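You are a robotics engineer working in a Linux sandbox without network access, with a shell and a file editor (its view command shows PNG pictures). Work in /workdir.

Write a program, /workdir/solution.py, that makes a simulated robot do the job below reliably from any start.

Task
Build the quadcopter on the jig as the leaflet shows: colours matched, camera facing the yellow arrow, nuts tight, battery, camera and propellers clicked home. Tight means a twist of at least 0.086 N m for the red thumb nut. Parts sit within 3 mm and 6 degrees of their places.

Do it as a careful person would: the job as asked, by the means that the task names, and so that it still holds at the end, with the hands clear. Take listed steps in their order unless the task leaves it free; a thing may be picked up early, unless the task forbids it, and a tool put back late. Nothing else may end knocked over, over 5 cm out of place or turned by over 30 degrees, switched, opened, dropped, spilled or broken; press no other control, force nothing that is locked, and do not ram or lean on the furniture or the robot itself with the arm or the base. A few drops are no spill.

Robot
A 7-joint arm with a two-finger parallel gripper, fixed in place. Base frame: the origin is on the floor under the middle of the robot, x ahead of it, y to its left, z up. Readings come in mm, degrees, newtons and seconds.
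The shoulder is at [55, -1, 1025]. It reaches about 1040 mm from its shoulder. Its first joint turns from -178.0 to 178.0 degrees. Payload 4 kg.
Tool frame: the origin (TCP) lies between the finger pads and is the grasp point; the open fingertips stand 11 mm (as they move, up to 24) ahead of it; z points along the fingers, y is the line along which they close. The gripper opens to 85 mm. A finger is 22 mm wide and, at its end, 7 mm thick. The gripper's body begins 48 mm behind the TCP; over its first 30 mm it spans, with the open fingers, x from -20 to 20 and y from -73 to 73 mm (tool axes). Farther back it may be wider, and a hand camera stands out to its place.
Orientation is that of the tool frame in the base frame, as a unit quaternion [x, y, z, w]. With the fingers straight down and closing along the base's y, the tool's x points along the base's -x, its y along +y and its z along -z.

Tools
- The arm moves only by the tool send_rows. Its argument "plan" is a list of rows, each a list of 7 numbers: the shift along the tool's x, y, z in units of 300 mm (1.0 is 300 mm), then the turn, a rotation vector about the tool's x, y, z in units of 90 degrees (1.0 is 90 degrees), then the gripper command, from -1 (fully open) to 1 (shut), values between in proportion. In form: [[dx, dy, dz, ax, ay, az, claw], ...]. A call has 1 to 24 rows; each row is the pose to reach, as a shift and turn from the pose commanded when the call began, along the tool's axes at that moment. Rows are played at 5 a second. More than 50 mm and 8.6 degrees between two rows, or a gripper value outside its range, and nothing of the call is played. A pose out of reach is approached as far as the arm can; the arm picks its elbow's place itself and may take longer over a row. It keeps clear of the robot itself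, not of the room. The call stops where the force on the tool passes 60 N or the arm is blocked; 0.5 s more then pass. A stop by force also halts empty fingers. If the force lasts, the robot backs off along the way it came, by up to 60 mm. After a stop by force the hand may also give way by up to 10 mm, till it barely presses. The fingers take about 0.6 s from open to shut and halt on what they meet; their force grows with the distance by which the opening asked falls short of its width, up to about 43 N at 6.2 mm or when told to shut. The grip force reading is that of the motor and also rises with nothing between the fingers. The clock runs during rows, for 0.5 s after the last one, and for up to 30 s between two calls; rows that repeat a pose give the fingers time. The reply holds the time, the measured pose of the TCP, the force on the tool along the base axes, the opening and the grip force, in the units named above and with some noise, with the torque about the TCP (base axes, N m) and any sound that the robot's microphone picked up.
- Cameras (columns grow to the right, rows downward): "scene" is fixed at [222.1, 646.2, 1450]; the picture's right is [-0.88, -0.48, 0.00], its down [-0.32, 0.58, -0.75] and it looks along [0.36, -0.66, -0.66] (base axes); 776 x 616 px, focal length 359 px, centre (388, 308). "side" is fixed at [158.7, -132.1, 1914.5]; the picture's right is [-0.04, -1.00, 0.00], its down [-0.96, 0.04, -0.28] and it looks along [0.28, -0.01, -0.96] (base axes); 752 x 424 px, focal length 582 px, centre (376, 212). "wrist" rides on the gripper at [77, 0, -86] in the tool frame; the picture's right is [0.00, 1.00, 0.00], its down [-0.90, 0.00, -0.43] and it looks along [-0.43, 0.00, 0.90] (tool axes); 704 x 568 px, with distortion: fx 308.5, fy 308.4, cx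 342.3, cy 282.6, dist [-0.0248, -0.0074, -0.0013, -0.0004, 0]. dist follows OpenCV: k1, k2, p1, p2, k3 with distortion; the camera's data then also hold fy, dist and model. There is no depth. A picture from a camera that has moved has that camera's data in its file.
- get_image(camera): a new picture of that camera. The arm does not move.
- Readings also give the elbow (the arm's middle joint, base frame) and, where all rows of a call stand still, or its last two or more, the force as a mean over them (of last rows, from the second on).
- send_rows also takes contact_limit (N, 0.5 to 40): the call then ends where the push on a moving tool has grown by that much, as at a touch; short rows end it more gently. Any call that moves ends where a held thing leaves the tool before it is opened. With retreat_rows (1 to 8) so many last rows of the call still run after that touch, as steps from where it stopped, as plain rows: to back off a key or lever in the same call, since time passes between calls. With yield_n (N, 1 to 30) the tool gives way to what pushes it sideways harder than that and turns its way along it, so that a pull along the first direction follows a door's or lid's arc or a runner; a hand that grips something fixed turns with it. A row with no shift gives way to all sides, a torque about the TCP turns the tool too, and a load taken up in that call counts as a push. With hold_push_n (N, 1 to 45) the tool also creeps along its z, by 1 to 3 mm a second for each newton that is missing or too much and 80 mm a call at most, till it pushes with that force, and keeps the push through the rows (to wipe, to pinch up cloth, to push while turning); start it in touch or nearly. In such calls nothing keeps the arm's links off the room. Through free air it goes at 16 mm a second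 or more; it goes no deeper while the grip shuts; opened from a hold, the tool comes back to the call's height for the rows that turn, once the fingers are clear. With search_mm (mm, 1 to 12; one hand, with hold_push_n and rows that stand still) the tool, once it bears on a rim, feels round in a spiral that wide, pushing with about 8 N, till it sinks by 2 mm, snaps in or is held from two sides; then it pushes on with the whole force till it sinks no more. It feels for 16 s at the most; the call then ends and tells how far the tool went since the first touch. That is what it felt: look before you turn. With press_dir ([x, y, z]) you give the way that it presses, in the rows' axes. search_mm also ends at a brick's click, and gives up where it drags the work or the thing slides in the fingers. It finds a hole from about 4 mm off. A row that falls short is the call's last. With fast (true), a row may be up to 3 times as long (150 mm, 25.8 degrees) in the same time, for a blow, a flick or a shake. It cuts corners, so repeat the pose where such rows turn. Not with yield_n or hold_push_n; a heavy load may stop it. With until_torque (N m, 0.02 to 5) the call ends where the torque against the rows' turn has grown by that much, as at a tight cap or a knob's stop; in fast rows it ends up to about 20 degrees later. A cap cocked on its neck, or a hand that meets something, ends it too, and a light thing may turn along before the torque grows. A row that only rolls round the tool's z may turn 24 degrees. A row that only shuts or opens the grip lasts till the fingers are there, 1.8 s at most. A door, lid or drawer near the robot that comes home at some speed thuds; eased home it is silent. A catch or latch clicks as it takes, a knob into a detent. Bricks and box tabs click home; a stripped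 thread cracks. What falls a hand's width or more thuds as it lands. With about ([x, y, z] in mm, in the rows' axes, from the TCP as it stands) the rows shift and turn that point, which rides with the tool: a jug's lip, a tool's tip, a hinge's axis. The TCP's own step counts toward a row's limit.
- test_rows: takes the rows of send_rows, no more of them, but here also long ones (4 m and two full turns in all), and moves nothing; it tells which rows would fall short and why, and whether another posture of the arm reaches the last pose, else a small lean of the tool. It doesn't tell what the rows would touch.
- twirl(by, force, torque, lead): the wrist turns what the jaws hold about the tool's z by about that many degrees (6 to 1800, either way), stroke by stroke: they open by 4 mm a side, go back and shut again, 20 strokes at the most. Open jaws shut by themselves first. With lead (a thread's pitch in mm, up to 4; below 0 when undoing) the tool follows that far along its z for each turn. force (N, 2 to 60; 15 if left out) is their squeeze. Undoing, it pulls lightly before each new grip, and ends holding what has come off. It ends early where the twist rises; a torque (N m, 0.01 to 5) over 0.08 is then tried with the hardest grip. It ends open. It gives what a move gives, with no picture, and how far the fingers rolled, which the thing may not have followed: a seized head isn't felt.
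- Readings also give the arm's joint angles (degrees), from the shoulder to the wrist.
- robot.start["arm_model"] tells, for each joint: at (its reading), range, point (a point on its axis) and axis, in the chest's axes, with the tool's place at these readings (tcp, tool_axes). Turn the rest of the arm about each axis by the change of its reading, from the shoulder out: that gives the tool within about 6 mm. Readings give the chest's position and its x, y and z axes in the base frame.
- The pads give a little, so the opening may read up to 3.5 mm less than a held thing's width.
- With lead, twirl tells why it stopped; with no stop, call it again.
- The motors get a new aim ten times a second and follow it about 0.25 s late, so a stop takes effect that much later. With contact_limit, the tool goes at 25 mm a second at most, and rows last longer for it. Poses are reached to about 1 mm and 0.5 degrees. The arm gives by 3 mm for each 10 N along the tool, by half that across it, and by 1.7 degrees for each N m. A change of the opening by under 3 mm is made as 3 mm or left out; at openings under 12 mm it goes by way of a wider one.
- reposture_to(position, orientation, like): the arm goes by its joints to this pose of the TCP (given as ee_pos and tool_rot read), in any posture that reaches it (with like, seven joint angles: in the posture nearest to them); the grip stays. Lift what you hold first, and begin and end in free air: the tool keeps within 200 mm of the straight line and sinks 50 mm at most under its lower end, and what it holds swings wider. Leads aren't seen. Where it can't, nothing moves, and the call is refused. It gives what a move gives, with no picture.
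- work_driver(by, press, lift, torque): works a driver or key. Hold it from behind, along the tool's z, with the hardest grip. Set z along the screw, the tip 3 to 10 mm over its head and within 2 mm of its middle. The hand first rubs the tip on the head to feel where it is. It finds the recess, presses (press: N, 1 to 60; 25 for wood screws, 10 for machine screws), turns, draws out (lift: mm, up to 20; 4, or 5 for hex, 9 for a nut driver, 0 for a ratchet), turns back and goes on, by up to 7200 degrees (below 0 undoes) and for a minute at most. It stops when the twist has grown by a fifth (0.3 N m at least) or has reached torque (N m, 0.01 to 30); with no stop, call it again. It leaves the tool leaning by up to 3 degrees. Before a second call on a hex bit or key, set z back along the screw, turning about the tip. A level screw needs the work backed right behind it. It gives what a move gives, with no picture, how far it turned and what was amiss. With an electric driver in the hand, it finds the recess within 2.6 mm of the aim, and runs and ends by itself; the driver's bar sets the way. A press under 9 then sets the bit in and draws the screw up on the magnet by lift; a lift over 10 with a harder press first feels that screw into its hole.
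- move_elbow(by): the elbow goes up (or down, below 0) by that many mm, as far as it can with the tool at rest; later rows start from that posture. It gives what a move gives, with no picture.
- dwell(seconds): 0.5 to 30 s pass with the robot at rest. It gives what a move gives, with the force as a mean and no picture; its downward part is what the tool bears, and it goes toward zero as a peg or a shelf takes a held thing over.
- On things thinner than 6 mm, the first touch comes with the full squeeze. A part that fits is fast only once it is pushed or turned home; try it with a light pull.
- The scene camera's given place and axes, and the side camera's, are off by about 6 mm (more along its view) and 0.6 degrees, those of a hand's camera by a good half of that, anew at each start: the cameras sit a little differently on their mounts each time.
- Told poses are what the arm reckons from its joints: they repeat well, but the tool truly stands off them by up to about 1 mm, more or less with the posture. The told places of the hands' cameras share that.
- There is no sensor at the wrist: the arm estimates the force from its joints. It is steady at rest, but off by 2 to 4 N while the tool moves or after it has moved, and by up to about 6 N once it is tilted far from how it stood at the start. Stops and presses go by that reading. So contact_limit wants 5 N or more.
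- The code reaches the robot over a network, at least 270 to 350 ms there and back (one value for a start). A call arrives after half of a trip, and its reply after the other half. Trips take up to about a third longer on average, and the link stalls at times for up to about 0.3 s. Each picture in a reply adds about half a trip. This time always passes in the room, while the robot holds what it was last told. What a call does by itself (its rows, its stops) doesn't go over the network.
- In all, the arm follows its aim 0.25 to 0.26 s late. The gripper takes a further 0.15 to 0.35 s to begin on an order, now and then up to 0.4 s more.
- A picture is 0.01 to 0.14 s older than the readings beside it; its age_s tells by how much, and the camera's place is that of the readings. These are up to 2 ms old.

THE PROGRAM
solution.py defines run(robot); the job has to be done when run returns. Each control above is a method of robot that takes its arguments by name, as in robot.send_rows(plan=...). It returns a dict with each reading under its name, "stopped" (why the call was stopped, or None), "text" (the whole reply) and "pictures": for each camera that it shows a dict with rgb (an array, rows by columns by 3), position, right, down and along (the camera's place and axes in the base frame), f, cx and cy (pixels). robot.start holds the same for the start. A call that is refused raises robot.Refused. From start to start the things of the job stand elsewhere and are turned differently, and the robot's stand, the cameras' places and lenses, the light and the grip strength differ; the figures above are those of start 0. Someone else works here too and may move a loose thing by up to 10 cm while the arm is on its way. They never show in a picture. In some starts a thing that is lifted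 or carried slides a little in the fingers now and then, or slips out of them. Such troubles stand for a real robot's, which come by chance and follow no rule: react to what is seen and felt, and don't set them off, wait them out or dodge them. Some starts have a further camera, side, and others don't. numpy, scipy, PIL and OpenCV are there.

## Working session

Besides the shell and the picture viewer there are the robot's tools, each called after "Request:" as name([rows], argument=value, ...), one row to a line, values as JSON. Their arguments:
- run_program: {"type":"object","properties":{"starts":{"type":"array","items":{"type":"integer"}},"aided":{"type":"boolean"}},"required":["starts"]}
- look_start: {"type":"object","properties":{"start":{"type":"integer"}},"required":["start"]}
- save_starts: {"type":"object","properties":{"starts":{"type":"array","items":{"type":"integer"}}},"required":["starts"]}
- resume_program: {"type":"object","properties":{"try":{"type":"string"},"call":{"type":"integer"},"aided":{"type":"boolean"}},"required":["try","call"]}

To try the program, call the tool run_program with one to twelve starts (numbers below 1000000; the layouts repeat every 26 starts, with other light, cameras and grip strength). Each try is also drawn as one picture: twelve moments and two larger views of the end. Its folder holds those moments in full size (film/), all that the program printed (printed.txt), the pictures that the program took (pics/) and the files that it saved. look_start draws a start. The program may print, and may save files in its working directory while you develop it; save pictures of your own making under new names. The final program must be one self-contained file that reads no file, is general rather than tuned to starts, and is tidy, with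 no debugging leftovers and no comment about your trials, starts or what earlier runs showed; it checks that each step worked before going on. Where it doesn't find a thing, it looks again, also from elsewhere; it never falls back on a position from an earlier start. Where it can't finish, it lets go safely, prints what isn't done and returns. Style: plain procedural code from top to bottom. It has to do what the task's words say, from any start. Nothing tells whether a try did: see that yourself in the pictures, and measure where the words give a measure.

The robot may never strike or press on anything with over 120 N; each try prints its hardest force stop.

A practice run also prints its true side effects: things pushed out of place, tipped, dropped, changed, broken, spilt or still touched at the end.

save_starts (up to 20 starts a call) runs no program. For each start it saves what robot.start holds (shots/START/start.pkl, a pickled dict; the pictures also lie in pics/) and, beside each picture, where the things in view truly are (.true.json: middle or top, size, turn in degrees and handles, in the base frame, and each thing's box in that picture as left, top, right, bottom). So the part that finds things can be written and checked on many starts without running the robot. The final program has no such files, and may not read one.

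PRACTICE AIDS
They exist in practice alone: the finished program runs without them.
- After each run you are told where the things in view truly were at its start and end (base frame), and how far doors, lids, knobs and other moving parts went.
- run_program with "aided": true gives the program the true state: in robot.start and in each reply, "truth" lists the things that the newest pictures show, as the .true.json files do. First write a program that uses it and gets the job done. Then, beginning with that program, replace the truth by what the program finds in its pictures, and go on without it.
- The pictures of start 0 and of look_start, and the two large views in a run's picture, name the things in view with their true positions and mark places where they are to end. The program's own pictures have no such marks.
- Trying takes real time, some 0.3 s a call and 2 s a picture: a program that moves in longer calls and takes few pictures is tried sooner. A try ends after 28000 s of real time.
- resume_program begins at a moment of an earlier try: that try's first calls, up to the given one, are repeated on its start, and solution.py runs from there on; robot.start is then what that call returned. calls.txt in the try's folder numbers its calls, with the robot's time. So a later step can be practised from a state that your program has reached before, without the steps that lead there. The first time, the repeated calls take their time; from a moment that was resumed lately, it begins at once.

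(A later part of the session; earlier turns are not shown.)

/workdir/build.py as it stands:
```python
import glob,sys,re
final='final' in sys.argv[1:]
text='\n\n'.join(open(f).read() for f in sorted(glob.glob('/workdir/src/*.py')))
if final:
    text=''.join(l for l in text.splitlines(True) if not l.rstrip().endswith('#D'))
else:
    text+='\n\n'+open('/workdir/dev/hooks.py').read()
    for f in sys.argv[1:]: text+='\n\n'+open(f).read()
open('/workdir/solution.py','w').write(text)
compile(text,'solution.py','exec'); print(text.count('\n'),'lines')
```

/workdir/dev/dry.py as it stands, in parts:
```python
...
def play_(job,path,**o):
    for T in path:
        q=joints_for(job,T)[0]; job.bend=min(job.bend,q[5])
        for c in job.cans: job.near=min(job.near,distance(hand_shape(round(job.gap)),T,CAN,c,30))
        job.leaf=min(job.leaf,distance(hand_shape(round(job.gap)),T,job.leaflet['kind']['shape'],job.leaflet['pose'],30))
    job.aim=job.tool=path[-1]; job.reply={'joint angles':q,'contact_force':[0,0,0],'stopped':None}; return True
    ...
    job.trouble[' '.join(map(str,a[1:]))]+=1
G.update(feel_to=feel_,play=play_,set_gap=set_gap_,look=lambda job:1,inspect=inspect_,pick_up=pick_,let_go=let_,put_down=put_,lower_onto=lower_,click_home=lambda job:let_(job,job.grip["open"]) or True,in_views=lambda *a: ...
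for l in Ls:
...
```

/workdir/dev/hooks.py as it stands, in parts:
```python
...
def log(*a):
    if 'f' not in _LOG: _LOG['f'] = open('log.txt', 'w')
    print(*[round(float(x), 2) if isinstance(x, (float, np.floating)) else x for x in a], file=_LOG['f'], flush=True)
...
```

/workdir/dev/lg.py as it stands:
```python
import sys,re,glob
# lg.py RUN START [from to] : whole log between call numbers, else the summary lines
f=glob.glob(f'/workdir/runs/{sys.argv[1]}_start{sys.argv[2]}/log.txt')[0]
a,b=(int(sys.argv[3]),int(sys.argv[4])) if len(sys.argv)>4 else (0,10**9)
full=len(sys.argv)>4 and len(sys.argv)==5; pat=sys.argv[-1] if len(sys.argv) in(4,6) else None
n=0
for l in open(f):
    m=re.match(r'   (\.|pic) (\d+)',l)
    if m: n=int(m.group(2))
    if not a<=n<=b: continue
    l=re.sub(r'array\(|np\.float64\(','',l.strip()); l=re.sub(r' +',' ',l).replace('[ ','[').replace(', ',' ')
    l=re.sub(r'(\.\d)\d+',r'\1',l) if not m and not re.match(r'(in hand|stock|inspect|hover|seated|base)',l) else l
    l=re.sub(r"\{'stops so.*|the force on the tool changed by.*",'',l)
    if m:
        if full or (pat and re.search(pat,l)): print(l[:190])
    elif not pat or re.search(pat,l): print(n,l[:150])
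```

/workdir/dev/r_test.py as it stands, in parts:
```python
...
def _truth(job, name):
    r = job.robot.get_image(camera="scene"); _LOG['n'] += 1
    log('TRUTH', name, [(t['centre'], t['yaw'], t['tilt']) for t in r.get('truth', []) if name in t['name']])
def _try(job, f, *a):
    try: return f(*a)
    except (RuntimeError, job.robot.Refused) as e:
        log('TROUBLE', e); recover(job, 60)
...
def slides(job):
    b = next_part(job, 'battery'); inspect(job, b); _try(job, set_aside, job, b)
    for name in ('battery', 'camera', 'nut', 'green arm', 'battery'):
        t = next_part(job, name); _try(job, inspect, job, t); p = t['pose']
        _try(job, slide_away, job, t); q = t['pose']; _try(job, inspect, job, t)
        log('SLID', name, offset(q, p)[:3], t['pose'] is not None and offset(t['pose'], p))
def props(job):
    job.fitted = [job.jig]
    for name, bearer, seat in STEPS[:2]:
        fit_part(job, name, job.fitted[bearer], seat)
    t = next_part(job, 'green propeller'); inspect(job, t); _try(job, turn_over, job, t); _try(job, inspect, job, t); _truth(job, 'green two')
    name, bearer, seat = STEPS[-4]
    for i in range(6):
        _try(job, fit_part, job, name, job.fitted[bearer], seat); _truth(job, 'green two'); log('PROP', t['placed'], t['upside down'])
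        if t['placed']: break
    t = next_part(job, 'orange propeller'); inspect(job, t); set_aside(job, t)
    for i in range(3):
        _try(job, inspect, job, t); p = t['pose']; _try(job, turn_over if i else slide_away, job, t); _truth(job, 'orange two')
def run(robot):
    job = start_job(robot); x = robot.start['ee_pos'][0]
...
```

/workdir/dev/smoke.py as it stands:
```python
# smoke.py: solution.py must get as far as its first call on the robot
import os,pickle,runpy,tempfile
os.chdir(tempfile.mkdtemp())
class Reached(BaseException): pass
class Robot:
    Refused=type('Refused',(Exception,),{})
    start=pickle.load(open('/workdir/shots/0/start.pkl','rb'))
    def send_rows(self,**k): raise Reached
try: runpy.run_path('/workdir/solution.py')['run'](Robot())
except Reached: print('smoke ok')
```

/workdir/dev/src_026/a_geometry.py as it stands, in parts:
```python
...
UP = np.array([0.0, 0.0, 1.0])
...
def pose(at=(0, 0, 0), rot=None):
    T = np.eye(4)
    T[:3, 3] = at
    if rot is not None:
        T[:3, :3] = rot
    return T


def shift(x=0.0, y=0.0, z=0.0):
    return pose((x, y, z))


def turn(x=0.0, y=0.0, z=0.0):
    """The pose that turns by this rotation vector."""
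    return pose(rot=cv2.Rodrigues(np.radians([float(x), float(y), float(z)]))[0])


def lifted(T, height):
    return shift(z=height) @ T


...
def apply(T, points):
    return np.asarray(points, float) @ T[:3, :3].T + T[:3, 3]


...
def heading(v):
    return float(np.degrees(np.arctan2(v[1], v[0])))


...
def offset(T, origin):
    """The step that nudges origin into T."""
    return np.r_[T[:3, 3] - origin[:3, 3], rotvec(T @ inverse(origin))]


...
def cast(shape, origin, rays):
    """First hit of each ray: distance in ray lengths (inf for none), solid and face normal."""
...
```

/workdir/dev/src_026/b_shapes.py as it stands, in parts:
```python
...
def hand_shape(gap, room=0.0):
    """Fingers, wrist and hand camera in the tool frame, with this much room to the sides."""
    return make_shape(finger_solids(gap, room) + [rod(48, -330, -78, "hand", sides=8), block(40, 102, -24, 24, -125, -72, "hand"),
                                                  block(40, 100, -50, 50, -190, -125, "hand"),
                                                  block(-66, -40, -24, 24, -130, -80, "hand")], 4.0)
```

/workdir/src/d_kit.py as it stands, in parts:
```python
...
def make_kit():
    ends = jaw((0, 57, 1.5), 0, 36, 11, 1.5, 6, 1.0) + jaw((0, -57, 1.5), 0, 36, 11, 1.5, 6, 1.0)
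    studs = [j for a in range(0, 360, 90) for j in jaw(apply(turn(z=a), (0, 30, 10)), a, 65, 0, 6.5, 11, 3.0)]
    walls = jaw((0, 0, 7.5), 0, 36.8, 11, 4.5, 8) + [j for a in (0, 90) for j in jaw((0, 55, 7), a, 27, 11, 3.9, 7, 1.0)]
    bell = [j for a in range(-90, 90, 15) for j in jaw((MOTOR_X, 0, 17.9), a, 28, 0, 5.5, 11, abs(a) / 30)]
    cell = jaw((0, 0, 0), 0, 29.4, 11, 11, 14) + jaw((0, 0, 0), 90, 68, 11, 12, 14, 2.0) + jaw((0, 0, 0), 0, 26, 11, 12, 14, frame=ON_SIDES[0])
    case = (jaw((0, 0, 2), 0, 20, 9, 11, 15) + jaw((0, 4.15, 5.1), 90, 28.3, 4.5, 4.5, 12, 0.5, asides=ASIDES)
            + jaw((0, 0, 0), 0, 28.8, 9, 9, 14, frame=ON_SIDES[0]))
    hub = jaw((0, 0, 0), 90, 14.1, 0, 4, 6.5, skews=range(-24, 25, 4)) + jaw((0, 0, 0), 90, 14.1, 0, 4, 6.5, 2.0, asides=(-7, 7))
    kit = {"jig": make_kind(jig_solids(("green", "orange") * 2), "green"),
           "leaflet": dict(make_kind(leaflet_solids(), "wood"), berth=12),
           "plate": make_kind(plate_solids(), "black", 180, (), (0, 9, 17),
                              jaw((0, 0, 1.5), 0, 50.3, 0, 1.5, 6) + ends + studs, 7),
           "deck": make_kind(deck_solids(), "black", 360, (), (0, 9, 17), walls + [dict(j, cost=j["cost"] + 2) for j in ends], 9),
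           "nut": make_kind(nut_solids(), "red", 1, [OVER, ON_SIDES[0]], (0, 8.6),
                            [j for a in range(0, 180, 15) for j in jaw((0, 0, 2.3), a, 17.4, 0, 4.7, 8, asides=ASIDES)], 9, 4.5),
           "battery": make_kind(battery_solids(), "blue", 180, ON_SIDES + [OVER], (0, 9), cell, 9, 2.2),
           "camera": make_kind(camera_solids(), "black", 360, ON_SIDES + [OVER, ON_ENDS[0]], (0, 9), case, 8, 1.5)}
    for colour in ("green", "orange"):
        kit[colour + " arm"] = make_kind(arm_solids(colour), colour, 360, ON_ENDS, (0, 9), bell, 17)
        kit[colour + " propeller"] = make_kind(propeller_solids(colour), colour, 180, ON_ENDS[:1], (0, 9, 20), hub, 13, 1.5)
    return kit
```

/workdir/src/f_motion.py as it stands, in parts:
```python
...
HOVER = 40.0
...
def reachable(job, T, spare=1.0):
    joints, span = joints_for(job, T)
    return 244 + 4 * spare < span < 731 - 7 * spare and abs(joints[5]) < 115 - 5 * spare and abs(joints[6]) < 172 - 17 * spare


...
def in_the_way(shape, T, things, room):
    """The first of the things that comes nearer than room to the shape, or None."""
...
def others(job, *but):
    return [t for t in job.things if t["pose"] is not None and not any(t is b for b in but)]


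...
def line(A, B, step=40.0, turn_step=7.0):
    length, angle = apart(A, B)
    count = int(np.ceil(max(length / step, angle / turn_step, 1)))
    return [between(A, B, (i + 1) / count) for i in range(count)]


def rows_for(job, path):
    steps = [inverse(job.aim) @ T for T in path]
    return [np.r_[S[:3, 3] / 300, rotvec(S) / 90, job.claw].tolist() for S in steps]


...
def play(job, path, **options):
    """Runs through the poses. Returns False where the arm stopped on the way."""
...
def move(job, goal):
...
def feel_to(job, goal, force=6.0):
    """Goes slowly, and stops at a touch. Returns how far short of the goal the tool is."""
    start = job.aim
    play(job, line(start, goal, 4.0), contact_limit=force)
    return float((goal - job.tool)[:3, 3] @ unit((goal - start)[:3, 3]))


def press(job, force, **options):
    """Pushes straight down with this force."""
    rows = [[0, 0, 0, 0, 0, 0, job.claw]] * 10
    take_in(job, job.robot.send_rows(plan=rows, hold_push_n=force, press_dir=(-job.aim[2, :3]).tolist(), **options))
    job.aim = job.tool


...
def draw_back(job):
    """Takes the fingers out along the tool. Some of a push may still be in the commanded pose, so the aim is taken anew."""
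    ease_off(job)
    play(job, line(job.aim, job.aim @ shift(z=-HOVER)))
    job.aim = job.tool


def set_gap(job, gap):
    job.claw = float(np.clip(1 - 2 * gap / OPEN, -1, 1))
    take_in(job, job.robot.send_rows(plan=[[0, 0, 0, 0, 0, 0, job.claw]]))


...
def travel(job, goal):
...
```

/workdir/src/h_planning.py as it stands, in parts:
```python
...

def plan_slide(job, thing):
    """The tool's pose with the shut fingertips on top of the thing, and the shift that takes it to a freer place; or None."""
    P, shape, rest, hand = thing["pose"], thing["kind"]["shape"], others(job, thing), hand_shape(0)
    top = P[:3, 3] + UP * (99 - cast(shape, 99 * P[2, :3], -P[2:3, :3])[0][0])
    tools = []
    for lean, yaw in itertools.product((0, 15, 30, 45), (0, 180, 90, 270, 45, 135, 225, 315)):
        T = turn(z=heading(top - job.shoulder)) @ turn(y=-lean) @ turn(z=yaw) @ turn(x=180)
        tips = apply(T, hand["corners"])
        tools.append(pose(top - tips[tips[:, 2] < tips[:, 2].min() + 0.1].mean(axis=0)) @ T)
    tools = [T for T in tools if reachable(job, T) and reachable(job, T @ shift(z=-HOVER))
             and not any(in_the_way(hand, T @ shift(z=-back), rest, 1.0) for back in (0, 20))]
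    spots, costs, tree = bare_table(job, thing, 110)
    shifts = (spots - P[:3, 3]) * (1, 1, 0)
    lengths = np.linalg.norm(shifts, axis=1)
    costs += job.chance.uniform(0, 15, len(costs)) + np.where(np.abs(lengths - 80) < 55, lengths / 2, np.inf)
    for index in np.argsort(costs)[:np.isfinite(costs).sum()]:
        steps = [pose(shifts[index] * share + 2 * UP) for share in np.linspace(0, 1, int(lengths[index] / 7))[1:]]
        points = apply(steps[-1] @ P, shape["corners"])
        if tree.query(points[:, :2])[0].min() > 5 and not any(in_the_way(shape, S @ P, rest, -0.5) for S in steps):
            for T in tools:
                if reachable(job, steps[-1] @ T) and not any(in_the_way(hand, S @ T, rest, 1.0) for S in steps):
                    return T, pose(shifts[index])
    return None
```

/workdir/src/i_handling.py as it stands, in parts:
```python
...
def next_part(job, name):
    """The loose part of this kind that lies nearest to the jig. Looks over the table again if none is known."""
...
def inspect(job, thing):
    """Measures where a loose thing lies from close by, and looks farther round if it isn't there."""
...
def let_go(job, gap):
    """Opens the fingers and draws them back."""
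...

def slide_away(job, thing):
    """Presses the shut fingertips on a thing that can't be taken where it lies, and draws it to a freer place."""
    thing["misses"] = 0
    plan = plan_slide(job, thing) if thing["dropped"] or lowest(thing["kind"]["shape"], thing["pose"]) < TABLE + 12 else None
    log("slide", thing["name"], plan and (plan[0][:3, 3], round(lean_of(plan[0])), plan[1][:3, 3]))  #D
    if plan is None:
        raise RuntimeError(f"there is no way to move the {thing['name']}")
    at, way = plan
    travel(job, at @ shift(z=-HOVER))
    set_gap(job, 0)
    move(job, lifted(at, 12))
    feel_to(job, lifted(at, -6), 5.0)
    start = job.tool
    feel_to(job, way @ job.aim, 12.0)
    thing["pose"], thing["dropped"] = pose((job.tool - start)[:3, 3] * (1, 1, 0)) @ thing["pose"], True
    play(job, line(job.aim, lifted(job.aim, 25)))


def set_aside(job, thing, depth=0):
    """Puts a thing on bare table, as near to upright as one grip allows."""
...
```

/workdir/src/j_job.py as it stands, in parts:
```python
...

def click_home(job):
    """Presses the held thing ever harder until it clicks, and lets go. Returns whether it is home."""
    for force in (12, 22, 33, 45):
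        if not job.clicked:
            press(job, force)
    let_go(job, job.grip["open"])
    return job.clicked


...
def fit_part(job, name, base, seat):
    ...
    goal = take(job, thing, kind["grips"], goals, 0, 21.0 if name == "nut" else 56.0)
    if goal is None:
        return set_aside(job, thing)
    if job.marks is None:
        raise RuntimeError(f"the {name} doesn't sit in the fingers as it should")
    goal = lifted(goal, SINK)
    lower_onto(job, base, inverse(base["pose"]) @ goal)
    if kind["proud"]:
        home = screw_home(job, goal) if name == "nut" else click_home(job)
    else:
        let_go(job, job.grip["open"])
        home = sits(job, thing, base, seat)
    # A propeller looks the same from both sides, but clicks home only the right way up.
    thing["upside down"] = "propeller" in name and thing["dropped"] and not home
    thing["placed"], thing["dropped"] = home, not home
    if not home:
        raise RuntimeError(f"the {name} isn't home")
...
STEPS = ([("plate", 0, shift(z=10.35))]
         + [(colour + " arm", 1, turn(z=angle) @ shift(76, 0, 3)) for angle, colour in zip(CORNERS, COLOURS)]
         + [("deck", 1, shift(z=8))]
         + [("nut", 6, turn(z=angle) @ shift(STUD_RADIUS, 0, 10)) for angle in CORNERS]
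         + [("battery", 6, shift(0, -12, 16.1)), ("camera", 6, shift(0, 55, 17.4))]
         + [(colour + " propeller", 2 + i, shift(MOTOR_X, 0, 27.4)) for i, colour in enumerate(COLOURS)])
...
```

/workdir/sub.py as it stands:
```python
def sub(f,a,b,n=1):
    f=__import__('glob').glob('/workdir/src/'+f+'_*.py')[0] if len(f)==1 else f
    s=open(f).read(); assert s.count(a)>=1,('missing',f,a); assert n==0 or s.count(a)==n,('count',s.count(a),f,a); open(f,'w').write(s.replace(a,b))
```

```bash
cd /workdir && python dev/lg.py 027 41 "NUT|FLIP|TROUBLE|plan nut [0-9]|^grip|hold|Error" | grep -v "^\." | cut -c1-130; echo; python dev/lg.py 027 141 "SLID|slide|TROUBLE|^grip|hold|Error" | cut -c1-170 | grep -v "set_gap\|travel\|move<"; echo;  python dev/lg.py 027 146 "TRUTH|PROP|slide|TROUBLE|plan.*prop.* [0-9]+\.[0-9] |grip.*prop|hold.*prop|lowered.*prop|Error|snap" | cut -c1-150 | grep -v "set_gap\|travel\|move<"
```

```text
49 NUT 0 -1.0 [288.9 245.4 746.6]
49 plan nut 9.6 1375 ((0 0 2.3) 0.5 40 37 0 4.0) 7.0) -75)
56 grip nut 0.1 17.9 17.4 [-0.1 -0.1 0.2 0.0 0.0 0.0]
57 hold nut 0.7 [-0.2 0. -0. 0. 0. -0. ] ([-0.2 0.  -0.  0.  0.  -0.2]) 0.7)
72 NUT 1 0.0 [402.9 450. 747.9]
72 plan nut 7.4 729 ((0 0 2.3) 2.5 55 20 0 6.0) -7.0) 90)
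81 grip nut 0.3 16.4 17.4 [-0.2 -0.1 -0.2 -0.0 -0.0 -0.0]
82 hold nut 0.9 [-0.8 -0. -0. 0. -0. -0.0] ([-0.8 -0.  -0.  0.  -0.  -0.2]) 0.9)
97 NUT 2 1.0 [451.9 388.3 747.1]
97 plan nut 10.7 1408 ((0 0 2.3) 0.5 35 55 0 4.0) -4.0) 90)
104 grip nut 0.0 16.8 17.4 [-0.4 -0.1 0.1 0.0 0.2 -0.0]
105 hold nut 0.8 [-0.0 0. -0. -0. 0. 0.0] ([-0.0 0.  -0.  -0.  0.  0.2]) 0.8)
107 FLIP 0 0
123 NUT 3 0.0 [426.4 452.2 748.4]
123 plan nut 8.1 1354 ((0 0 2.3) 0.5 55 20 0 4.7) -3.0) -90)
131 grip nut -0.4 16.8 17.4 [-0.0 0.1 -0. 0.1 0.0 0.2]
132 hold nut 0.5 [-0. -0. 0. -0. 0. 0.] ([-0.0 -0.  0.  -0.  0.  0.2]) 0.5)
134 FLIP 15 0
147 NUT 4 -1.0 [475.1 387.5 748.0]
147 plan nut 10.1 1439 ((0 0 2.3) 0.5 20 55 0 4.0) -4.0) -90)
153 grip nut -0.2 16.8 17.4 [0.0 0.3 0.2 -0.0 0.0 -0.1]
154 hold nut 0.9 [-0.3 0. -0. 0. -0. -0. ] ([-0.2 0.  -0.  0.  -0.  -0.1]) 0.9)
171 NUT 5 -0.0 [418.6 454.3 747.8]
171 plan nut 8.7 926 ((0 0 2.3) 2.5 55 20 0 6.0) -7.0) 90)
179 grip nut -0.0 16.4 17.4 [-0.4 0.3 0.2 0.2 -0.1 -0.0]
180 hold nut 0.7 [0.3 0. 0. 0. 0. -0.0] ([0.3 0.0 0.  0.  0.  -0.1]) 0.7)
195 NUT 6 1.0 [468.8 393.1 745.6]
195 plan nut 8.0 844 ((0 0 2.3) 2.5 20 55 0 5.3) -3.0) 90)
202 grip nut 0.5 16.4 17.4 [-0.1 -0.0 0.5 0.2 0.1 0.1]
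203 hold nut 0.9 [-0.4 0. -0. 0. 0. -0. ] ([-0.4 0.  -0.  0.  0.  -0.0]) 0.9)
205 FLIP 15 0
221 NUT 7 -0.0 [418.3 454.0 748.0]
221 plan nut 13.2 1376 ((0 0 2.3) 0.5 55 20 0 4.7) -3.0) -90)
229 grip nut -0.9 16.8 17.4 [-0.2 0.4 -0.4 0.0 0.1 -0. ]
230 hold nut 0.5 [0.1 0. 0. -0. 0. 0. ] ([0.1 0.  0.  -0.  0.  0.0]) 0.5)
232 FLIP 15 0
245 NUT 8 -1.0 [469.1 393.0 746.6]
245 plan nut 12.0 1421 ((0 0 2.3) 0.5 20 55 0 4.0) -0.0) -90)
251 grip nut 0.1 16.8 17.4 [0.0 0.0 0.0 0.0 -0.0 0.2]
252 hold nut 0.9 [-0.2 0.0 -0. 0. -0. -0.0] ([-0.2 0.0 -0.  0.  -0.  -0.2]) 0.9)
271 NUT 9 -0.0 [418.8 453.8 747.9]
271 plan nut 9.1 1363 ((0 0 2.3) 0.5 40 35 0 4.0) 4.0) -90)
278 grip nut -0.3 16.4 17.4 [-0.0 0.4 0.1 -0.2 -0.1 0.0]
279 hold nut 0.5 [0.3 0. 0. -0. -0. -0. ] ([0.3  -0.  0.  -0.  -0.  -0.1]) 0.5)
294 NUT 10 1.0 [419.4 447.1 746.4]
294 plan nut 6.7 586 ((0 0 2.3) 2.5 35 40 0 4.0) -0.0) -90)
301 grip nut -0.5 16.8 17.4 [0.3 -0.0 -0.3 -0. -0.1 -0. ]
302 hold nut 0.7 [0.1 0.0 0. 0. -0. 0.0] ([0.1 0.0 0.  0.  -0.  0.6]) 0.7)
304 FLIP 15 0

55 grip battery -0.2 74.1 68 [-0.3 0.2 0.5 0.0 0.0 0.3 ]
56 hold battery 0.6 [-0.2 0.0 0. 0. 0. -0.1] ([-0.2 0.0 0.  -0.  -0.  -0.2]) 0.6)
69 slide battery ([54.8  653.7 789.9]) 0 [-25.1 -16.3 -0. ]))
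. 73 feel_to<slide_away 165.7 [54.4 654.2 790.6] F [-1.7 -2.6 1.3] gap 0.0 32.0 q [92 61 5 54 -5 66 3] stopped in row 5: touch
. 74 feel_to<slide_away 168.2 [29.2 637.4 791.1] F [0.7 -1.4 -1.3] gap 0.0 32.7 q [95 58 5 59 -5 62 1]
. 75 slide_away<_try 169.2 [29.9 637.6 815.5] F [-1.3 -1.4 -0.4] gap 0.0 32.9 q [95 57 5 58 -5 65 0]
80 SLID battery [-25.2 -16.8 0. ] [-1.4 0.5 0.3 5.1 -2.1 179.8]
85 slide camera ([411.6 559.3 783.5]) 0 [-89.0 23.7  -0. ]))
. 89 feel_to<slide_away 194.1 [411.2 559.6 784.7] F [-1.4 -1.3 2.2] gap 0.0 31.6 q [61 62 8 51 -8 67 4] stopped in row 5: touch
. 90 feel_to<slide_away 199.3 [345.1 577.6 784.3] F [-0.5 -1.9 0.5] gap 0.0 34.0 q [67 60 8 57 -7 63 -2]
. 91 feel_to<slide_away 201.4 [323.1 584.2 784.4] F [-0.3 -1.7 0.1] gap 0.0 33.4 q [69 59 7 58 -7 63 -4]
. 92 slide_away<_try 202.6 [323.1 583.9 809.3] F [-0.9 -3.8 0.2] gap 0.0 34.0 q [69 58 7 57 -7 66 -4]
102 SLID camera [-88.1 24.6 0. ] [-13.4 4.9 0.0 -0. -0. 0.1]
107 slide nut ([265.7 398.6  778.5 ]) 0 [-65.8 18.6 -0. ]))
. 111 feel_to<slide_away 234.6 [265.1 398.5 778.0] F [-1.2 -2.3 1.5] gap 0.0 32.3 q [67 40 6 106 -8 35 7] stopped in row 5: touch
. 112 feel_to<slide_away 239.0 [199.6 417.4 777.5] F [-0.1 -3.2 -2.4] gap 0.0 32.7 q [76 40 7 107 -8 34 -1]
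. 113 slide_away<_try 240.3 [199.8 417.1 802.7] F [-0.6 -1.1 -3.6] gap 0.0 32.9 q [77 36 8 107 -7 37 -2]
123 SLID nut [-65.5 18.9 0. ] [0.5 0.3 -1.6 0. 0. -0.8]
128 slide green arm ([551.9 448.5  769.6]) 0 [-68.0 75.5 0. ]))
. 132 feel_to<slide_away 270.7 [552.2 448.7 768.7] F [-0.1 -1.9 1.8] gap 0.0 34.1 q [45 64 6 50 -6 66 3] stopped in row 5: touch
. 133 feel_to<slide_away 275.2 [504.6 501.3 769.1] F [0.7 -3.0 -0.8] gap 0.0 33.9 q [51 65 6 49 -6 67 -3]
. 134 feel_to<slide_away 278.4 [484.8 524.3 768.8] F [0.3 1.2 1.5] gap 0.0 34.0 q [53 66 6 47 -6 68 -6]
. 135 slide_away<_try 279.6 [484.1 523.7 793.1] F [-0.4 -0.5 0.4] gap 0.0 33.8 q [53 64 6 46 -6 70 -6]
140 SLID green arm [-67.4 75.6 0. ] [-60.0 49.8 1.1 -0. 0. -6.8 ]
150 slide battery ([54.1 654.  790.6]) 0 [-24.5 -8.1  -0. ]))
. 154 feel_to<slide_away 316.2 [53.9 654.5 790.8] F [-1.7 -2.7 0.7] gap 0.0 31.5 q [88 61 -8 53 8 66 -4] stopped in row 5: touch
. 155 feel_to<slide_away 318.6 [28.9 646.7 790.9] F [0.7 -2.4 0.2] gap 0.0 31.6 q [90 60 -8 55 8 65 -6]
. 156 slide_away<_try 319.8 [29.6 646.6 815.6] F [-0.1 -2.7 1.2] gap 0.0 31.4 q [89 58 -8 55 7 67 -6]
161 SLID battery [-25. -7.8 0. ] [-2.8 -0.3 0.1 3.4 4.6 0.3]

105 plan green propeller 10.9 1412 ((0 0 0) 2.5 50 52 0 4.0) -7.0) 90)
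112 grip green propeller -0.9 11.9 14.1 [0.3 -0.3 -0.3 -0.1 0.2 0.0]
113 hold green propeller 0.9 [0.1 0.0 0. 0. 0. -0.1] ([0.1 0.0 0.  0.  0.  -0.2]) 0.9)
135 TRUTH green two [([704.0 -13.0 764.0] -35.0 0) ([462.0 172.0 744.0] -55.0 0)]
146 plan green propeller 0.5 1496 ((0 0 0) 2.5 0 0 0 6.1) 0.0) 90)
152 grip green propeller -0.1 11.9 14.1 [0.3 0.2 0.4 -0.2 -0.1 0.0]
153 hold green propeller 0.8 [0.0 0.0 -0. -0. -0. -0.2] ([0.0 0.0 -0.  -0.  -0.  -0.2]) 0.8)
159 lowered green propeller [-0.0 0.5 1.3 0.1 0.0 0.2]
. 161 press<click_home<fit_part 332.8 [414.6 329.4 812.7] F [-5.3 -7.3 21.9] gap 12.5 46.7 q [49 39 10 98 -9 43 -36] {'heard': 'snap'}
170 TRUTH green two [([704.0 -13.0 764.0] -35.0 0) ([414.0 330.0 791.0] -2.0 0)]
170 PROP True False
176 plan orange propeller 0.9 1474 ((0 0 0) 2.5 5 5 0 6.1) 0.0) 90)
182 grip orange propeller -0.5 12.5 14.1 [-0.1 0.0 -0.2 0.1 -0.1 0.3 ]
183 hold orange propeller 0.8 [-0.0 -0.0 -0. -0. -0. 0.6] ([-0.0 -0.0 -0.  0.  -0.  0.6]) 0.8)
196 slide orange propeller ([693.6 165.9 770.7]) 0 [-7.5 -25.3 -0. ]))
. 200 feel_to<slide_away 396.7 [694.0 166.1 772.6] F [0.3 -1.1 -2.6] gap 0.0 37.6 q [16 62 5 54 -5 64 3] stopped in row 5: touch
. 201 feel_to<slide_away 399.0 [686.3 140.2 772.0] F [-1.4 -1.4 -1.7] gap 0.0 37.6 q [14 60 5 58 -5 61 5]
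. 202 slide_away<_try 400.1 [685.7 140.6 797.4] F [-1.1 -1.4 -1.3] gap 0.0 37.8 q [14 58 5 58 -5 64 5]
202 TRUTH orange two [([740.0 32.0 764.0] -42.0 0) ([694.0 165.0 744.0] 31.0 0)]
208 plan orange propeller 0.0 1482 ((0 0 0) 2.5 0 0 0 6.5) 0.0) -90)
214 grip orange propeller -0.2 12.5 14.1 [-0.2 -0.1 -0.0 -0.0 0.1 0.2 ]
215 hold orange propeller 0.8 [-0.0 0.0 -0. 0. -0. 0.4] ([-0.0 0.  -0.  0.  -0.  0.4]) 0.9)
223 TRUTH orange two [([740.0 32.0 764.0] -42.0 0) ([690.0 170.0 744.0] 46.0 0)]
229 plan orange propeller 1.0 1446 ((0 0 0) 2.5 0 0 0 6.5) 0.0) 90)
237 grip orange propeller -0.0 12.5 14.1 [0.2 -0.1 0.1 0.0 0.2 0.1]
238 hold orange propeller 0.8 [0.0 -0.0 -0. 0. -0. 0.9] ([0.0 -0.0 -0.  0.  -0.  1. ]) 0.8)
247 TRUTH orange two [([740.0 32.0 764.0] -42.0 0) ([690.0 171.0 744.0] -134.0 0)]
```

```bash
cd /workdir && python dev/lg.py 027 146 113 136 | cut -c1-150; python - <<'E'
import glob,re,collections
for f in sorted(glob.glob('/workdir/runs/02[346]_*/log.txt')):
    name=None; buf=[]
    for l in open(f):
        m=re.match(r'lowered (.*?) \[',l)
        if m: name=m.group(1).split()[-1]; k=0; buf=[l.strip()]
        if 'press<click_home' in l: k+=1; buf.append(re.sub(r' q .*\]','',l.strip())[:140])
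        if "snap" in l and name and k==4: print(f.split('/')[3]); print('\n'.join(buf)); k=0
E
```

```text
pic 113
113 hold green propeller 0.9 [0.1 0.0 0. 0. 0. -0.1] ([0.1 0.0 0.  0.  0.  -0.2]) 0.9)
. 114 feel_to<pick_up 249.5 [805.0 129.1 797.8] F [-0.4 -1.4 -0.4] gap 11.9 46.9 q [29 64 8 67 63 42 -110]
. 115 move<pick_up 250.8 [804.7 128.2 812.8] F [1.4 -1.6 -2.3] gap 11.9 46.7 q [29 63 7 68 62 42 -108]
. 116 elbow_up_along<travel 255.4 [571.4 153.3 843.1] F [1.5 -2.1 -0.7] gap 11.9 46.7 q [37 50 -10 94 66 68 -14]
. 117 elbow_up_along<travel 257.9 [488.1 140.9 834.9] F [-0.2 -1.8 -1.3] gap 11.9 46.8 q [37 51 -18 102 64 76 23]
pic 118
118 in hand green propeller 0.96 [0. -0. -0. 0. 0. -0.]
118 in hand green propeller 0.96 [0.35 0. -0.22 0.02 -0.36 -0.25]
118 in hand green propeller 0.96 [0.34 0. -0.24 0.02 -0.32 -0.25]
. 119 move<put_down 259.5 [488.2 141.1 830.2] F [0.2 -1.2 -1.2] gap 11.9 46.8 q [37 52 -18 102 64 76 22]
. 120 feel_to<put_down 261.6 [488.2 141.2 810.2] F [0.1 -0.8 2.7] gap 11.9 47.0 q [38 54 -17 102 66 75 20]
. 121 set_gap<let_go<put_down 263.8 [488.1 142.1 811.0] F [0.8 -0.3 0.6] gap 60.4 0.0 q [38 54 -17 102 65 75 20]
. 122 draw_back<let_go 264.9 [472.5 168.1 833.4] F [1.0 -1.4 -1.4] gap 60.4 0.1 q [40 52 -19 100 62 78 23]
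. 123 set_gap<look_at<inspect 266.6 [472.6 168.4 833.2] F [0.9 -1.4 -1.2] gap 85.1 0.0 q [40 52 -19 100 62 78 23]
. 124 elbow_up_along<travel 271.1 [447.9 167.4 840.3] F [0.3 -1.7 -2.4] gap 85.1 0.1 q [20 29 -17 118 42 33 -35]
. 125 elbow_up_along<travel 273.0 [443.5 167.3 841.4] F [-0.5 -2.5 -1.2] gap 85.1 0.1 q [9 27 -21 121 30 24 -37]
pic 126
. 127 elbow_up_along<travel 275.5 [471.5 60.6 841.7] F [-0.6 -0.1 -1.0] gap 85.1 0.1 q [-14 28 -28 121 29 24 -20]
. 128 elbow_up_along<travel<look_from 277.1 [471.7 60.8 841.0] F [-1.0 -0.7 -0.3] gap 85.1 0.0 q [-7 27 -19 121 18 23 -9]
pic 129
129 inspect green propeller 0.88 ([-37.27 49.88 2.62]) [461.79 171.96 742.62]) [0. -0. 1.]))
. 130 set_gap<look_at<inspect 279.9 [471.6 60.7 841.0] F [-1.0 -0.8 -0.3] gap 85.1 0.0 q [-7 27 -19 121 18 23 -9]
. 131 elbow_up_along<travel 283.4 [493.2 144.9 856.1] F [-1.2 -1.2 -0.8] gap 85.1 0.0 q [-10 33 -39 112 37 35 41]
. 132 elbow_up_along<travel<look_from 285.3 [493.5 145.0 856.6] F [0.2 -1.3 -1.2] gap 85.1 0.1 q [3 29 -21 112 19 30 58]
pic 133
. 134 elbow_up_along<travel 287.8 [385.0 140.3 835.2] F [-1.1 -1.1 -0.5] gap 85.1 0.0 q [11 22 -15 132 23 16 47]
pic 135
135 inspect green propeller 0.84 ([0.59 -0.65 1.09]) [462.37 171.32 743.71]) [-0. 0. 1.]))
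135 TRUTH green two [([704.0 -13.0 764.0] -35.0 0) ([462.0 172.0 744.0] -55.0 0)]
024_start106
lowered green propeller [ 0.47  0.19 11.62  0.08  0.08  0.01]
. 553 press<click_home<fit_part 1801.0 [650.0, 258.7, 814.7] F [-3.9, -4.2, 12.2] gap 12.4 38.3
. 554 press<click_home<fit_part 1804.0 [650.0, 258.7, 814.5] F [-7.9, -6.1, 21.9] gap 12.4 38.0
. 555 press<click_home<fit_part 1807.0 [650.3, 258.6, 813.5] F [-13.7, -8.4, 33.0] gap 12.4 38.0
. 556 press<click_home<fit_part 1810.0 [650.6, 258.9, 811.4] F [-17.9, -9.8, 44.4] gap 12.4 37.7  {'heard': 'snap'}
024_start108
lowered camera [-0.22  0.74  2.16  0.1  -0.22  0.03]
. 421 press<click_home<fit_part 1422.3 [401.4, -211.6, 808.3] F [-0.9, 2.4, 10.8] gap 28.3 36.9
. 422 press<click_home<fit_part 1425.3 [401.8, -211.8, 808.0] F [-4.1, 2.1, 21.5] gap 28.3 36.9
. 423 press<click_home<fit_part 1428.3 [401.7, -212.0, 807.6] F [-5.7, 0.3, 32.8] gap 28.3 36.6
. 424 press<click_home<fit_part 1431.3 [401.8, -212.1, 803.4] F [-6.7, 3.6, 42.8] gap 28.9 36.7  {'heard': 'snap'}
024_start124
lowered camera [-0.26  0.16  1.8  -0.13  0.08 -0.07]
. 441 press<click_home<fit_part 1596.9 [363.6, 275.6, 808.9] F [-1.5, -0.2, 11.3] gap 28.5 38.8
. 442 press<click_home<fit_part 1599.9 [363.8, 275.6, 808.7] F [-2.2, -1.7, 20.4] gap 28.5 39.2
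. 443 press<click_home<fit_part 1607.1 [363.8, 275.5, 808.2] F [-3.8, -3.2, 33.6] gap 28.5 39.0
. 444 press<click_home<fit_part 1610.1 [363.6, 275.6, 803.5] F [-6.5, -4.6, 43.9] gap 28.5 39.1  {'heard': 'snap'}
```

```bash
cd /workdir && cat > /tmp/e.py <<'E'
import sys; sys.path.insert(0,'/workdir')
from sub import sub
sub('d','asides=(-7, 7))','asides=(-9, 9))')
sub('f','''def press(job, force, **options):
    """Pushes straight down with this force."""
    rows = [[0, 0, 0, 0, 0, 0, job.claw]] * 10
''','''def press(job, force, path=(), **options):
    """Pushes straight down with this force, on the spot or along a path."""
    rows = rows_for(job, path or [job.aim] * 10)
''')
sub('i','''    move(job, lifted(at, 12))
    feel_to(job, lifted(at, -6), 5.0)
    start = job.tool
    feel_to(job, way @ job.aim, 12.0)
    thing["pose"], thing["dropped"] = pose((job.tool - start)[:3, 3] * (1, 1, 0)) @ thing["pose"], True
    play(job, line(job.aim, lifted(job.aim, 25)))
''','''    move(job, lifted(at, 12))
    feel_to(job, lifted(at, -6))
    press(job, 8)
    press(job, 8, line(job.aim, way @ job.aim, 6.0), contact_limit=15)
    thing["pose"], thing["dropped"] = pose((job.tool - at)[:3, 3] * (1, 1, 0)) @ thing["pose"], True
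    play(job, line(job.aim, lifted(job.aim, 25)))
''')
sub('h','''def plan_slide(job, thing):
    """The tool's pose with the shut fingertips on top of the thing, and the shift that takes it to a freer place; or None."""
    P, shape, rest, hand = thing["pose"], thing["kind"]["shape"], others(job, thing), hand_shape(0)
    top = P[:3, 3] + UP * (99 - cast(shape, 99 * P[2, :3], -P[2:3, :3])[0][0])
    tools = []
    for lean, yaw in itertools.product((0, 15, 30, 45), (0, 180, 90, 270, 45, 135, 225, 315)):
        T = turn(z=heading(top - job.shoulder)) @ turn(y=-lean) @ turn(z=yaw) @ turn(x=180)
        tips = apply(T, hand["corners"])
        tools.append(pose(top - tips[tips[:, 2] < tips[:, 2].min() + 0.1].mean(axis=0)) @ T)
    tools = [T for T in tools if reachable(job, T) and reachable(job, T @ shift(z=-HOVER))
             and not any(in_the_way(hand, T @ shift(z=-back), rest, 1.0) for back in (0, 20))]
''','''def on_top(job, thing, gap):
    """The tool's poses that have the fingertips on the middle of the thing's top, the upright ones first."""
    P, rest, hand = thing["pose"], others(job, thing), hand_shape(gap)
    top = P[:3, 3] + UP * (99 - cast(thing["kind"]["shape"], 99 * P[2, :3], -P[2:3, :3])[0][0])
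    tools = []
    for lean, yaw in itertools.product((0, 15, 30, 45), (0, 180, 90, 270, 45, 135, 225, 315)):
        T = turn(z=heading(top - job.shoulder)) @ turn(y=-lean) @ turn(z=yaw) @ turn(x=180)
        tips = apply(T, hand["corners"])
        tools.append(pose(top - tips[tips[:, 2] < tips[:, 2].min() + 0.1].mean(axis=0)) @ T)
    return [T for T in tools if reachable(job, T) and reachable(job, T @ shift(z=-HOVER))
            and not any(in_the_way(hand, T @ shift(z=-back), rest, 0.2) for back in (0, 20))]


def plan_slide(job, thing):
    """The tool's pose with the shut fingertips on top of the thing, and the shift that takes it to a freer place; or None."""
    P, shape, rest, hand, tools = thing["pose"], thing["kind"]["shape"], others(job, thing), hand_shape(0), on_top(job, thing, 0)
''')
sub('h','''in_the_way(hand, S @ T, rest, 1.0) for S in steps''','''in_the_way(hand, S @ T, rest, 2.0) for S in steps''')
sub('i','''def slide_away(job, thing):''','''def touch_top(job, at, gap):
    travel(job, at @ shift(z=-HOVER))
    set_gap(job, gap)
    move(job, lifted(at, 12))
    feel_to(job, lifted(at, -6))


def slide_away(job, thing):''')
sub('i','''    travel(job, at @ shift(z=-HOVER))
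    set_gap(job, 0)
    move(job, lifted(at, 12))
    feel_to(job, lifted(at, -6))
''','''    touch_top(job, at, 0)
''')
sub('j','''    """Presses the held thing ever harder until it clicks, and lets go. Returns whether it is home."""
    for force in (12, 22, 33, 45):
        if not job.clicked:
            press(job, force)
    let_go(job, job.grip["open"])
    return job.clicked
''','''    """Presses the held thing ever harder until it clicks, at last with the fingertips on its top. Returns whether it is home."""
    thing = job.held
    for force in FORCES:
        if not job.clicked:
            press(job, force)
    let_go(job, job.grip["open"])
    for at in [] if job.clicked else on_top(job, dict(thing, pose=goal), 7)[:1]:
        touch_top(job, at, 7)
        for force in (22, 45):
            if not job.clicked:
                press(job, force)
        draw_back(job)
    return job.clicked
''')
sub('j','def click_home(job):','def click_home(job, goal):')
sub('j','else click_home(job)','else click_home(job, goal)')
sub('j','SINK = ','FORCES = (12, 22, 33, 45)  # N\nSINK = ')
sub('j','''    thing = job.held
    for force in FORCES''','''    thing = job.held
    for force in FORCES''')
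sub('j','''on_top(job, dict(thing, pose=goal), 7)''','''on_top(job, thing, 7)''')
sub('j','''    let_go(job, job.grip["open"])
    for at in''','''    let_go(job, job.grip["open"])
    thing["pose"] = goal
    for at in''')
sub('dev/dry.py','click_home=lambda job:','press=lambda job,f,path=(),**o:(job.asides.append("SLIDE"),play_(job,path)) if path else 0,click_home=lambda job,g:')
sub('dev/r_test.py','''    t = next_part(job, 'green propeller'); inspect(job, t); _try(job, turn_over, job, t); _try(job, inspect, job, t); _truth(job, 'green two')
    name, bearer, seat = STEPS[-4]
    for i in range(6):
        _try(job, fit_part, job, name, job.fitted[bearer], seat); _truth(job, 'green two'); log('PROP', t['placed'], t['upside down'])
        if t['placed']: break
    t = next_part(job, 'orange propeller'); inspect(job, t); set_aside(job, t)
    for i in range(3):
        _try(job, inspect, job, t); p = t['pose']; _try(job, turn_over if i else slide_away, job, t); _truth(job, 'orange two')
''','''    t = next_part(job, 'orange propeller'); inspect(job, t); set_aside(job, t); inspect(job, t); _try(job, slide_away, job, t); _truth(job, 'orange two')
    for i in range(6):
        _try(job, inspect, job, t); _try(job, turn_over, job, t); _try(job, inspect, job, t)
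        if any(x > 90 for x in _truth(job, 'orange two')): break
    name, bearer, seat = STEPS[-3]
    for i in range(7):
        _try(job, fit_part, job, name, job.fitted[bearer], seat); _truth(job, 'orange two'); log('PROP', t['placed'], t['upside down'])
        if t['placed']: break
    globals()['FORCES'] = ()
    name, bearer, seat = STEPS[-4]
    _try(job, fit_part, job, name, job.fitted[bearer], seat); _truth(job, 'green two')
''')
sub('dev/r_test.py','STEPS[:2]','STEPS[:3]')
sub('dev/r_test.py',"""if name in t['name']])
""","""if name in t['name']])
    return [t['tilt'] for t in r.get('truth', []) if name in t['name']]
""")
sub('dev/r_test.py',"""    b = next_part(job, 'battery'); inspect(job, b); _try(job, set_aside, job, b)
    for name in ('battery', 'camera', 'nut', 'green arm', 'battery'):
""","""    for name in ('battery', 'camera', 'nut', 'green arm', 'battery', 'nut'):
""")
sub('dev/r_test.py',"""t['pose'] is not None and offset(t['pose'], p))
""","""t['pose'] is not None and offset(t['pose'], p))
        if name == 'nut' and t['pose'][2, 2] > 0.5: _try(job, _to_lie, job, t, t['kind']['lies'][2]); t['dropped'] = True
""")
E
python /tmp/e.py && python build.py dev/r_test.py && python dev/smoke.py
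```

```text
1913 lines
smoke ok
```

Request:
run_program(starts=[141,146], aided=true)

```text
start 141: the program ran to its end; ended at 336 s after 167 calls; force stops 0; side effects: none; picture: runs/028_start141/film.png
truly, at the start (base frame, mm): studded bottom plate middle [465.0, 132.0, 762.0], turned -169.0 degrees; green motor arm middle [301.0, 498.0, 758.0], turned 14.0 degrees; orange motor arm middle [199.0, 548.0, 758.0], turned -100.0 degrees; green motor arm middle [553.0, 448.0, 758.0], turned 150.0 degrees; orange motor arm middle [356.0, 676.0, 758.0], turned 110.0 degrees; top deck middle [661.0, 221.0, 763.0], turned -40.0 degrees; red thumb nut middle [267.0, 399.0, 747.0], turned 139.0 degrees; red thumb nut middle [196.0, 788.0, 747.0], turned 46.0 degrees; red thumb nut middle [125.0, 435.0, 747.0], turned -171.0 degrees; red thumb nut middle [60.0, 506.0, 747.0], turned 47.0 degrees; blue flight battery middle [460.0, 707.0, 753.0], turned 84.0 degrees; white nose camera middle [412.0, 564.0, 750.0], turned 93.0 degrees; green two-blade propeller middle [639.0, 61.0, 764.0], turned -73.0 degrees; orange two-blade propeller middle [695.0, 74.0, 764.0], turned -80.0 degrees; green two-blade propeller middle [808.0, 100.0, 764.0], turned -75.0 degrees; orange two-blade propeller middle [752.0, 87.0, 764.0], turned -82.0 degrees
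truly, at the end (base frame, mm): studded bottom plate middle [465.0, 132.0, 762.0], turned -169.0 degrees; green motor arm middle [301.0, 498.0, 758.0], turned 14.0 degrees; orange motor arm middle [199.0, 548.0, 758.0], turned -100.0 degrees; green motor arm middle [487.0, 533.0, 758.0], turned 151.0 degrees; orange motor arm middle [356.0, 676.0, 758.0], turned 110.0 degrees; top deck middle [661.0, 221.0, 763.0], turned -40.0 degrees; red thumb nut middle [281.0, 570.0, 748.0], turned 54.0 degrees; red thumb nut middle [196.0, 788.0, 747.0], turned 46.0 degrees; red thumb nut middle [125.0, 435.0, 747.0], turned -171.0 degrees; red thumb nut middle [60.0, 506.0, 747.0], turned 47.0 degrees; blue flight battery middle [438.0, 588.0, 753.0], turned 84.0 degrees; white nose camera middle [367.0, 573.0, 750.0], turned 93.0 degrees; green two-blade propeller middle [639.0, 61.0, 764.0], turned -73.0 degrees; orange two-blade propeller middle [695.0, 74.0, 764.0], turned -80.0 degrees; green two-blade propeller middle [808.0, 100.0, 764.0], turned -75.0 degrees; orange two-blade propeller middle [752.0, 87.0, 764.0], turned -82.0 degrees

start 146: the program ran to its end; ended at 158 s after 71 calls; force stops 0; side effects: none; picture: runs/028_start146/film.png
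truly, at the start (base frame, mm): studded bottom plate middle [553.0, 128.0, 764.0], turned -4.0 degrees; green motor arm middle [266.0, 382.0, 758.0], turned -24.0 degrees; orange motor arm middle [421.0, 482.0, 758.0], turned 111.0 degrees; green motor arm middle [144.0, 610.0, 758.0], turned -137.0 degrees; orange motor arm middle [300.0, 472.0, 758.0], turned 135.0 degrees; top deck middle [732.0, 300.0, 763.0], turned -30.0 degrees; red thumb nut middle [388.0, 586.0, 747.0], turned 80.0 degrees; red thumb nut middle [568.0, 567.0, 747.0], turned -155.0 degrees; red thumb nut middle [272.0, 691.0, 747.0], turned 151.0 degrees; red thumb nut middle [496.0, 256.0, 756.0], turned 6.0 degrees; blue flight battery middle [464.0, 766.0, 753.0], turned -126.0 degrees; white nose camera middle [330.0, 744.0, 750.0], turned 132.0 degrees; green two-blade propeller middle [704.0, -13.0, 764.0], turned -35.0 degrees; orange two-blade propeller middle [740.0, 32.0, 764.0], turned -42.0 degrees; green two-blade propeller middle [814.0, 122.0, 764.0], turned -37.0 degrees; orange two-blade propeller middle [777.0, 77.0, 764.0], turned -44.0 degrees
truly, at the end (base frame, mm): studded bottom plate middle [553.0, 128.0, 764.0], turned -4.0 degrees; green motor arm middle [266.0, 382.0, 758.0], turned -24.0 degrees; orange motor arm middle [421.0, 482.0, 758.0], turned 111.0 degrees; green motor arm middle [144.0, 610.0, 758.0], turned -137.0 degrees; orange motor arm middle [300.0, 472.0, 758.0], turned 135.0 degrees; top deck middle [732.0, 300.0, 763.0], turned -30.0 degrees; red thumb nut middle [388.0, 586.0, 747.0], turned 80.0 degrees; red thumb nut middle [568.0, 567.0, 747.0], turned -155.0 degrees; red thumb nut middle [272.0, 691.0, 747.0], turned 151.0 degrees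; red thumb nut middle [686.0, 176.0, 747.0], turned -39.0 degrees; blue flight battery middle [464.0, 766.0, 753.0], turned -126.0 degrees; white nose camera middle [330.0, 744.0, 750.0], turned 132.0 degrees; green two-blade propeller middle [704.0, -13.0, 764.0], turned -35.0 degrees; orange two-blade propeller middle [740.0, 32.0, 764.0], turned -42.0 degrees; green two-blade propeller middle [814.0, 122.0, 764.0], turned -37.0 degrees; orange two-blade propeller middle [777.0, 77.0, 764.0], turned -44.0 degrees
crashed
```

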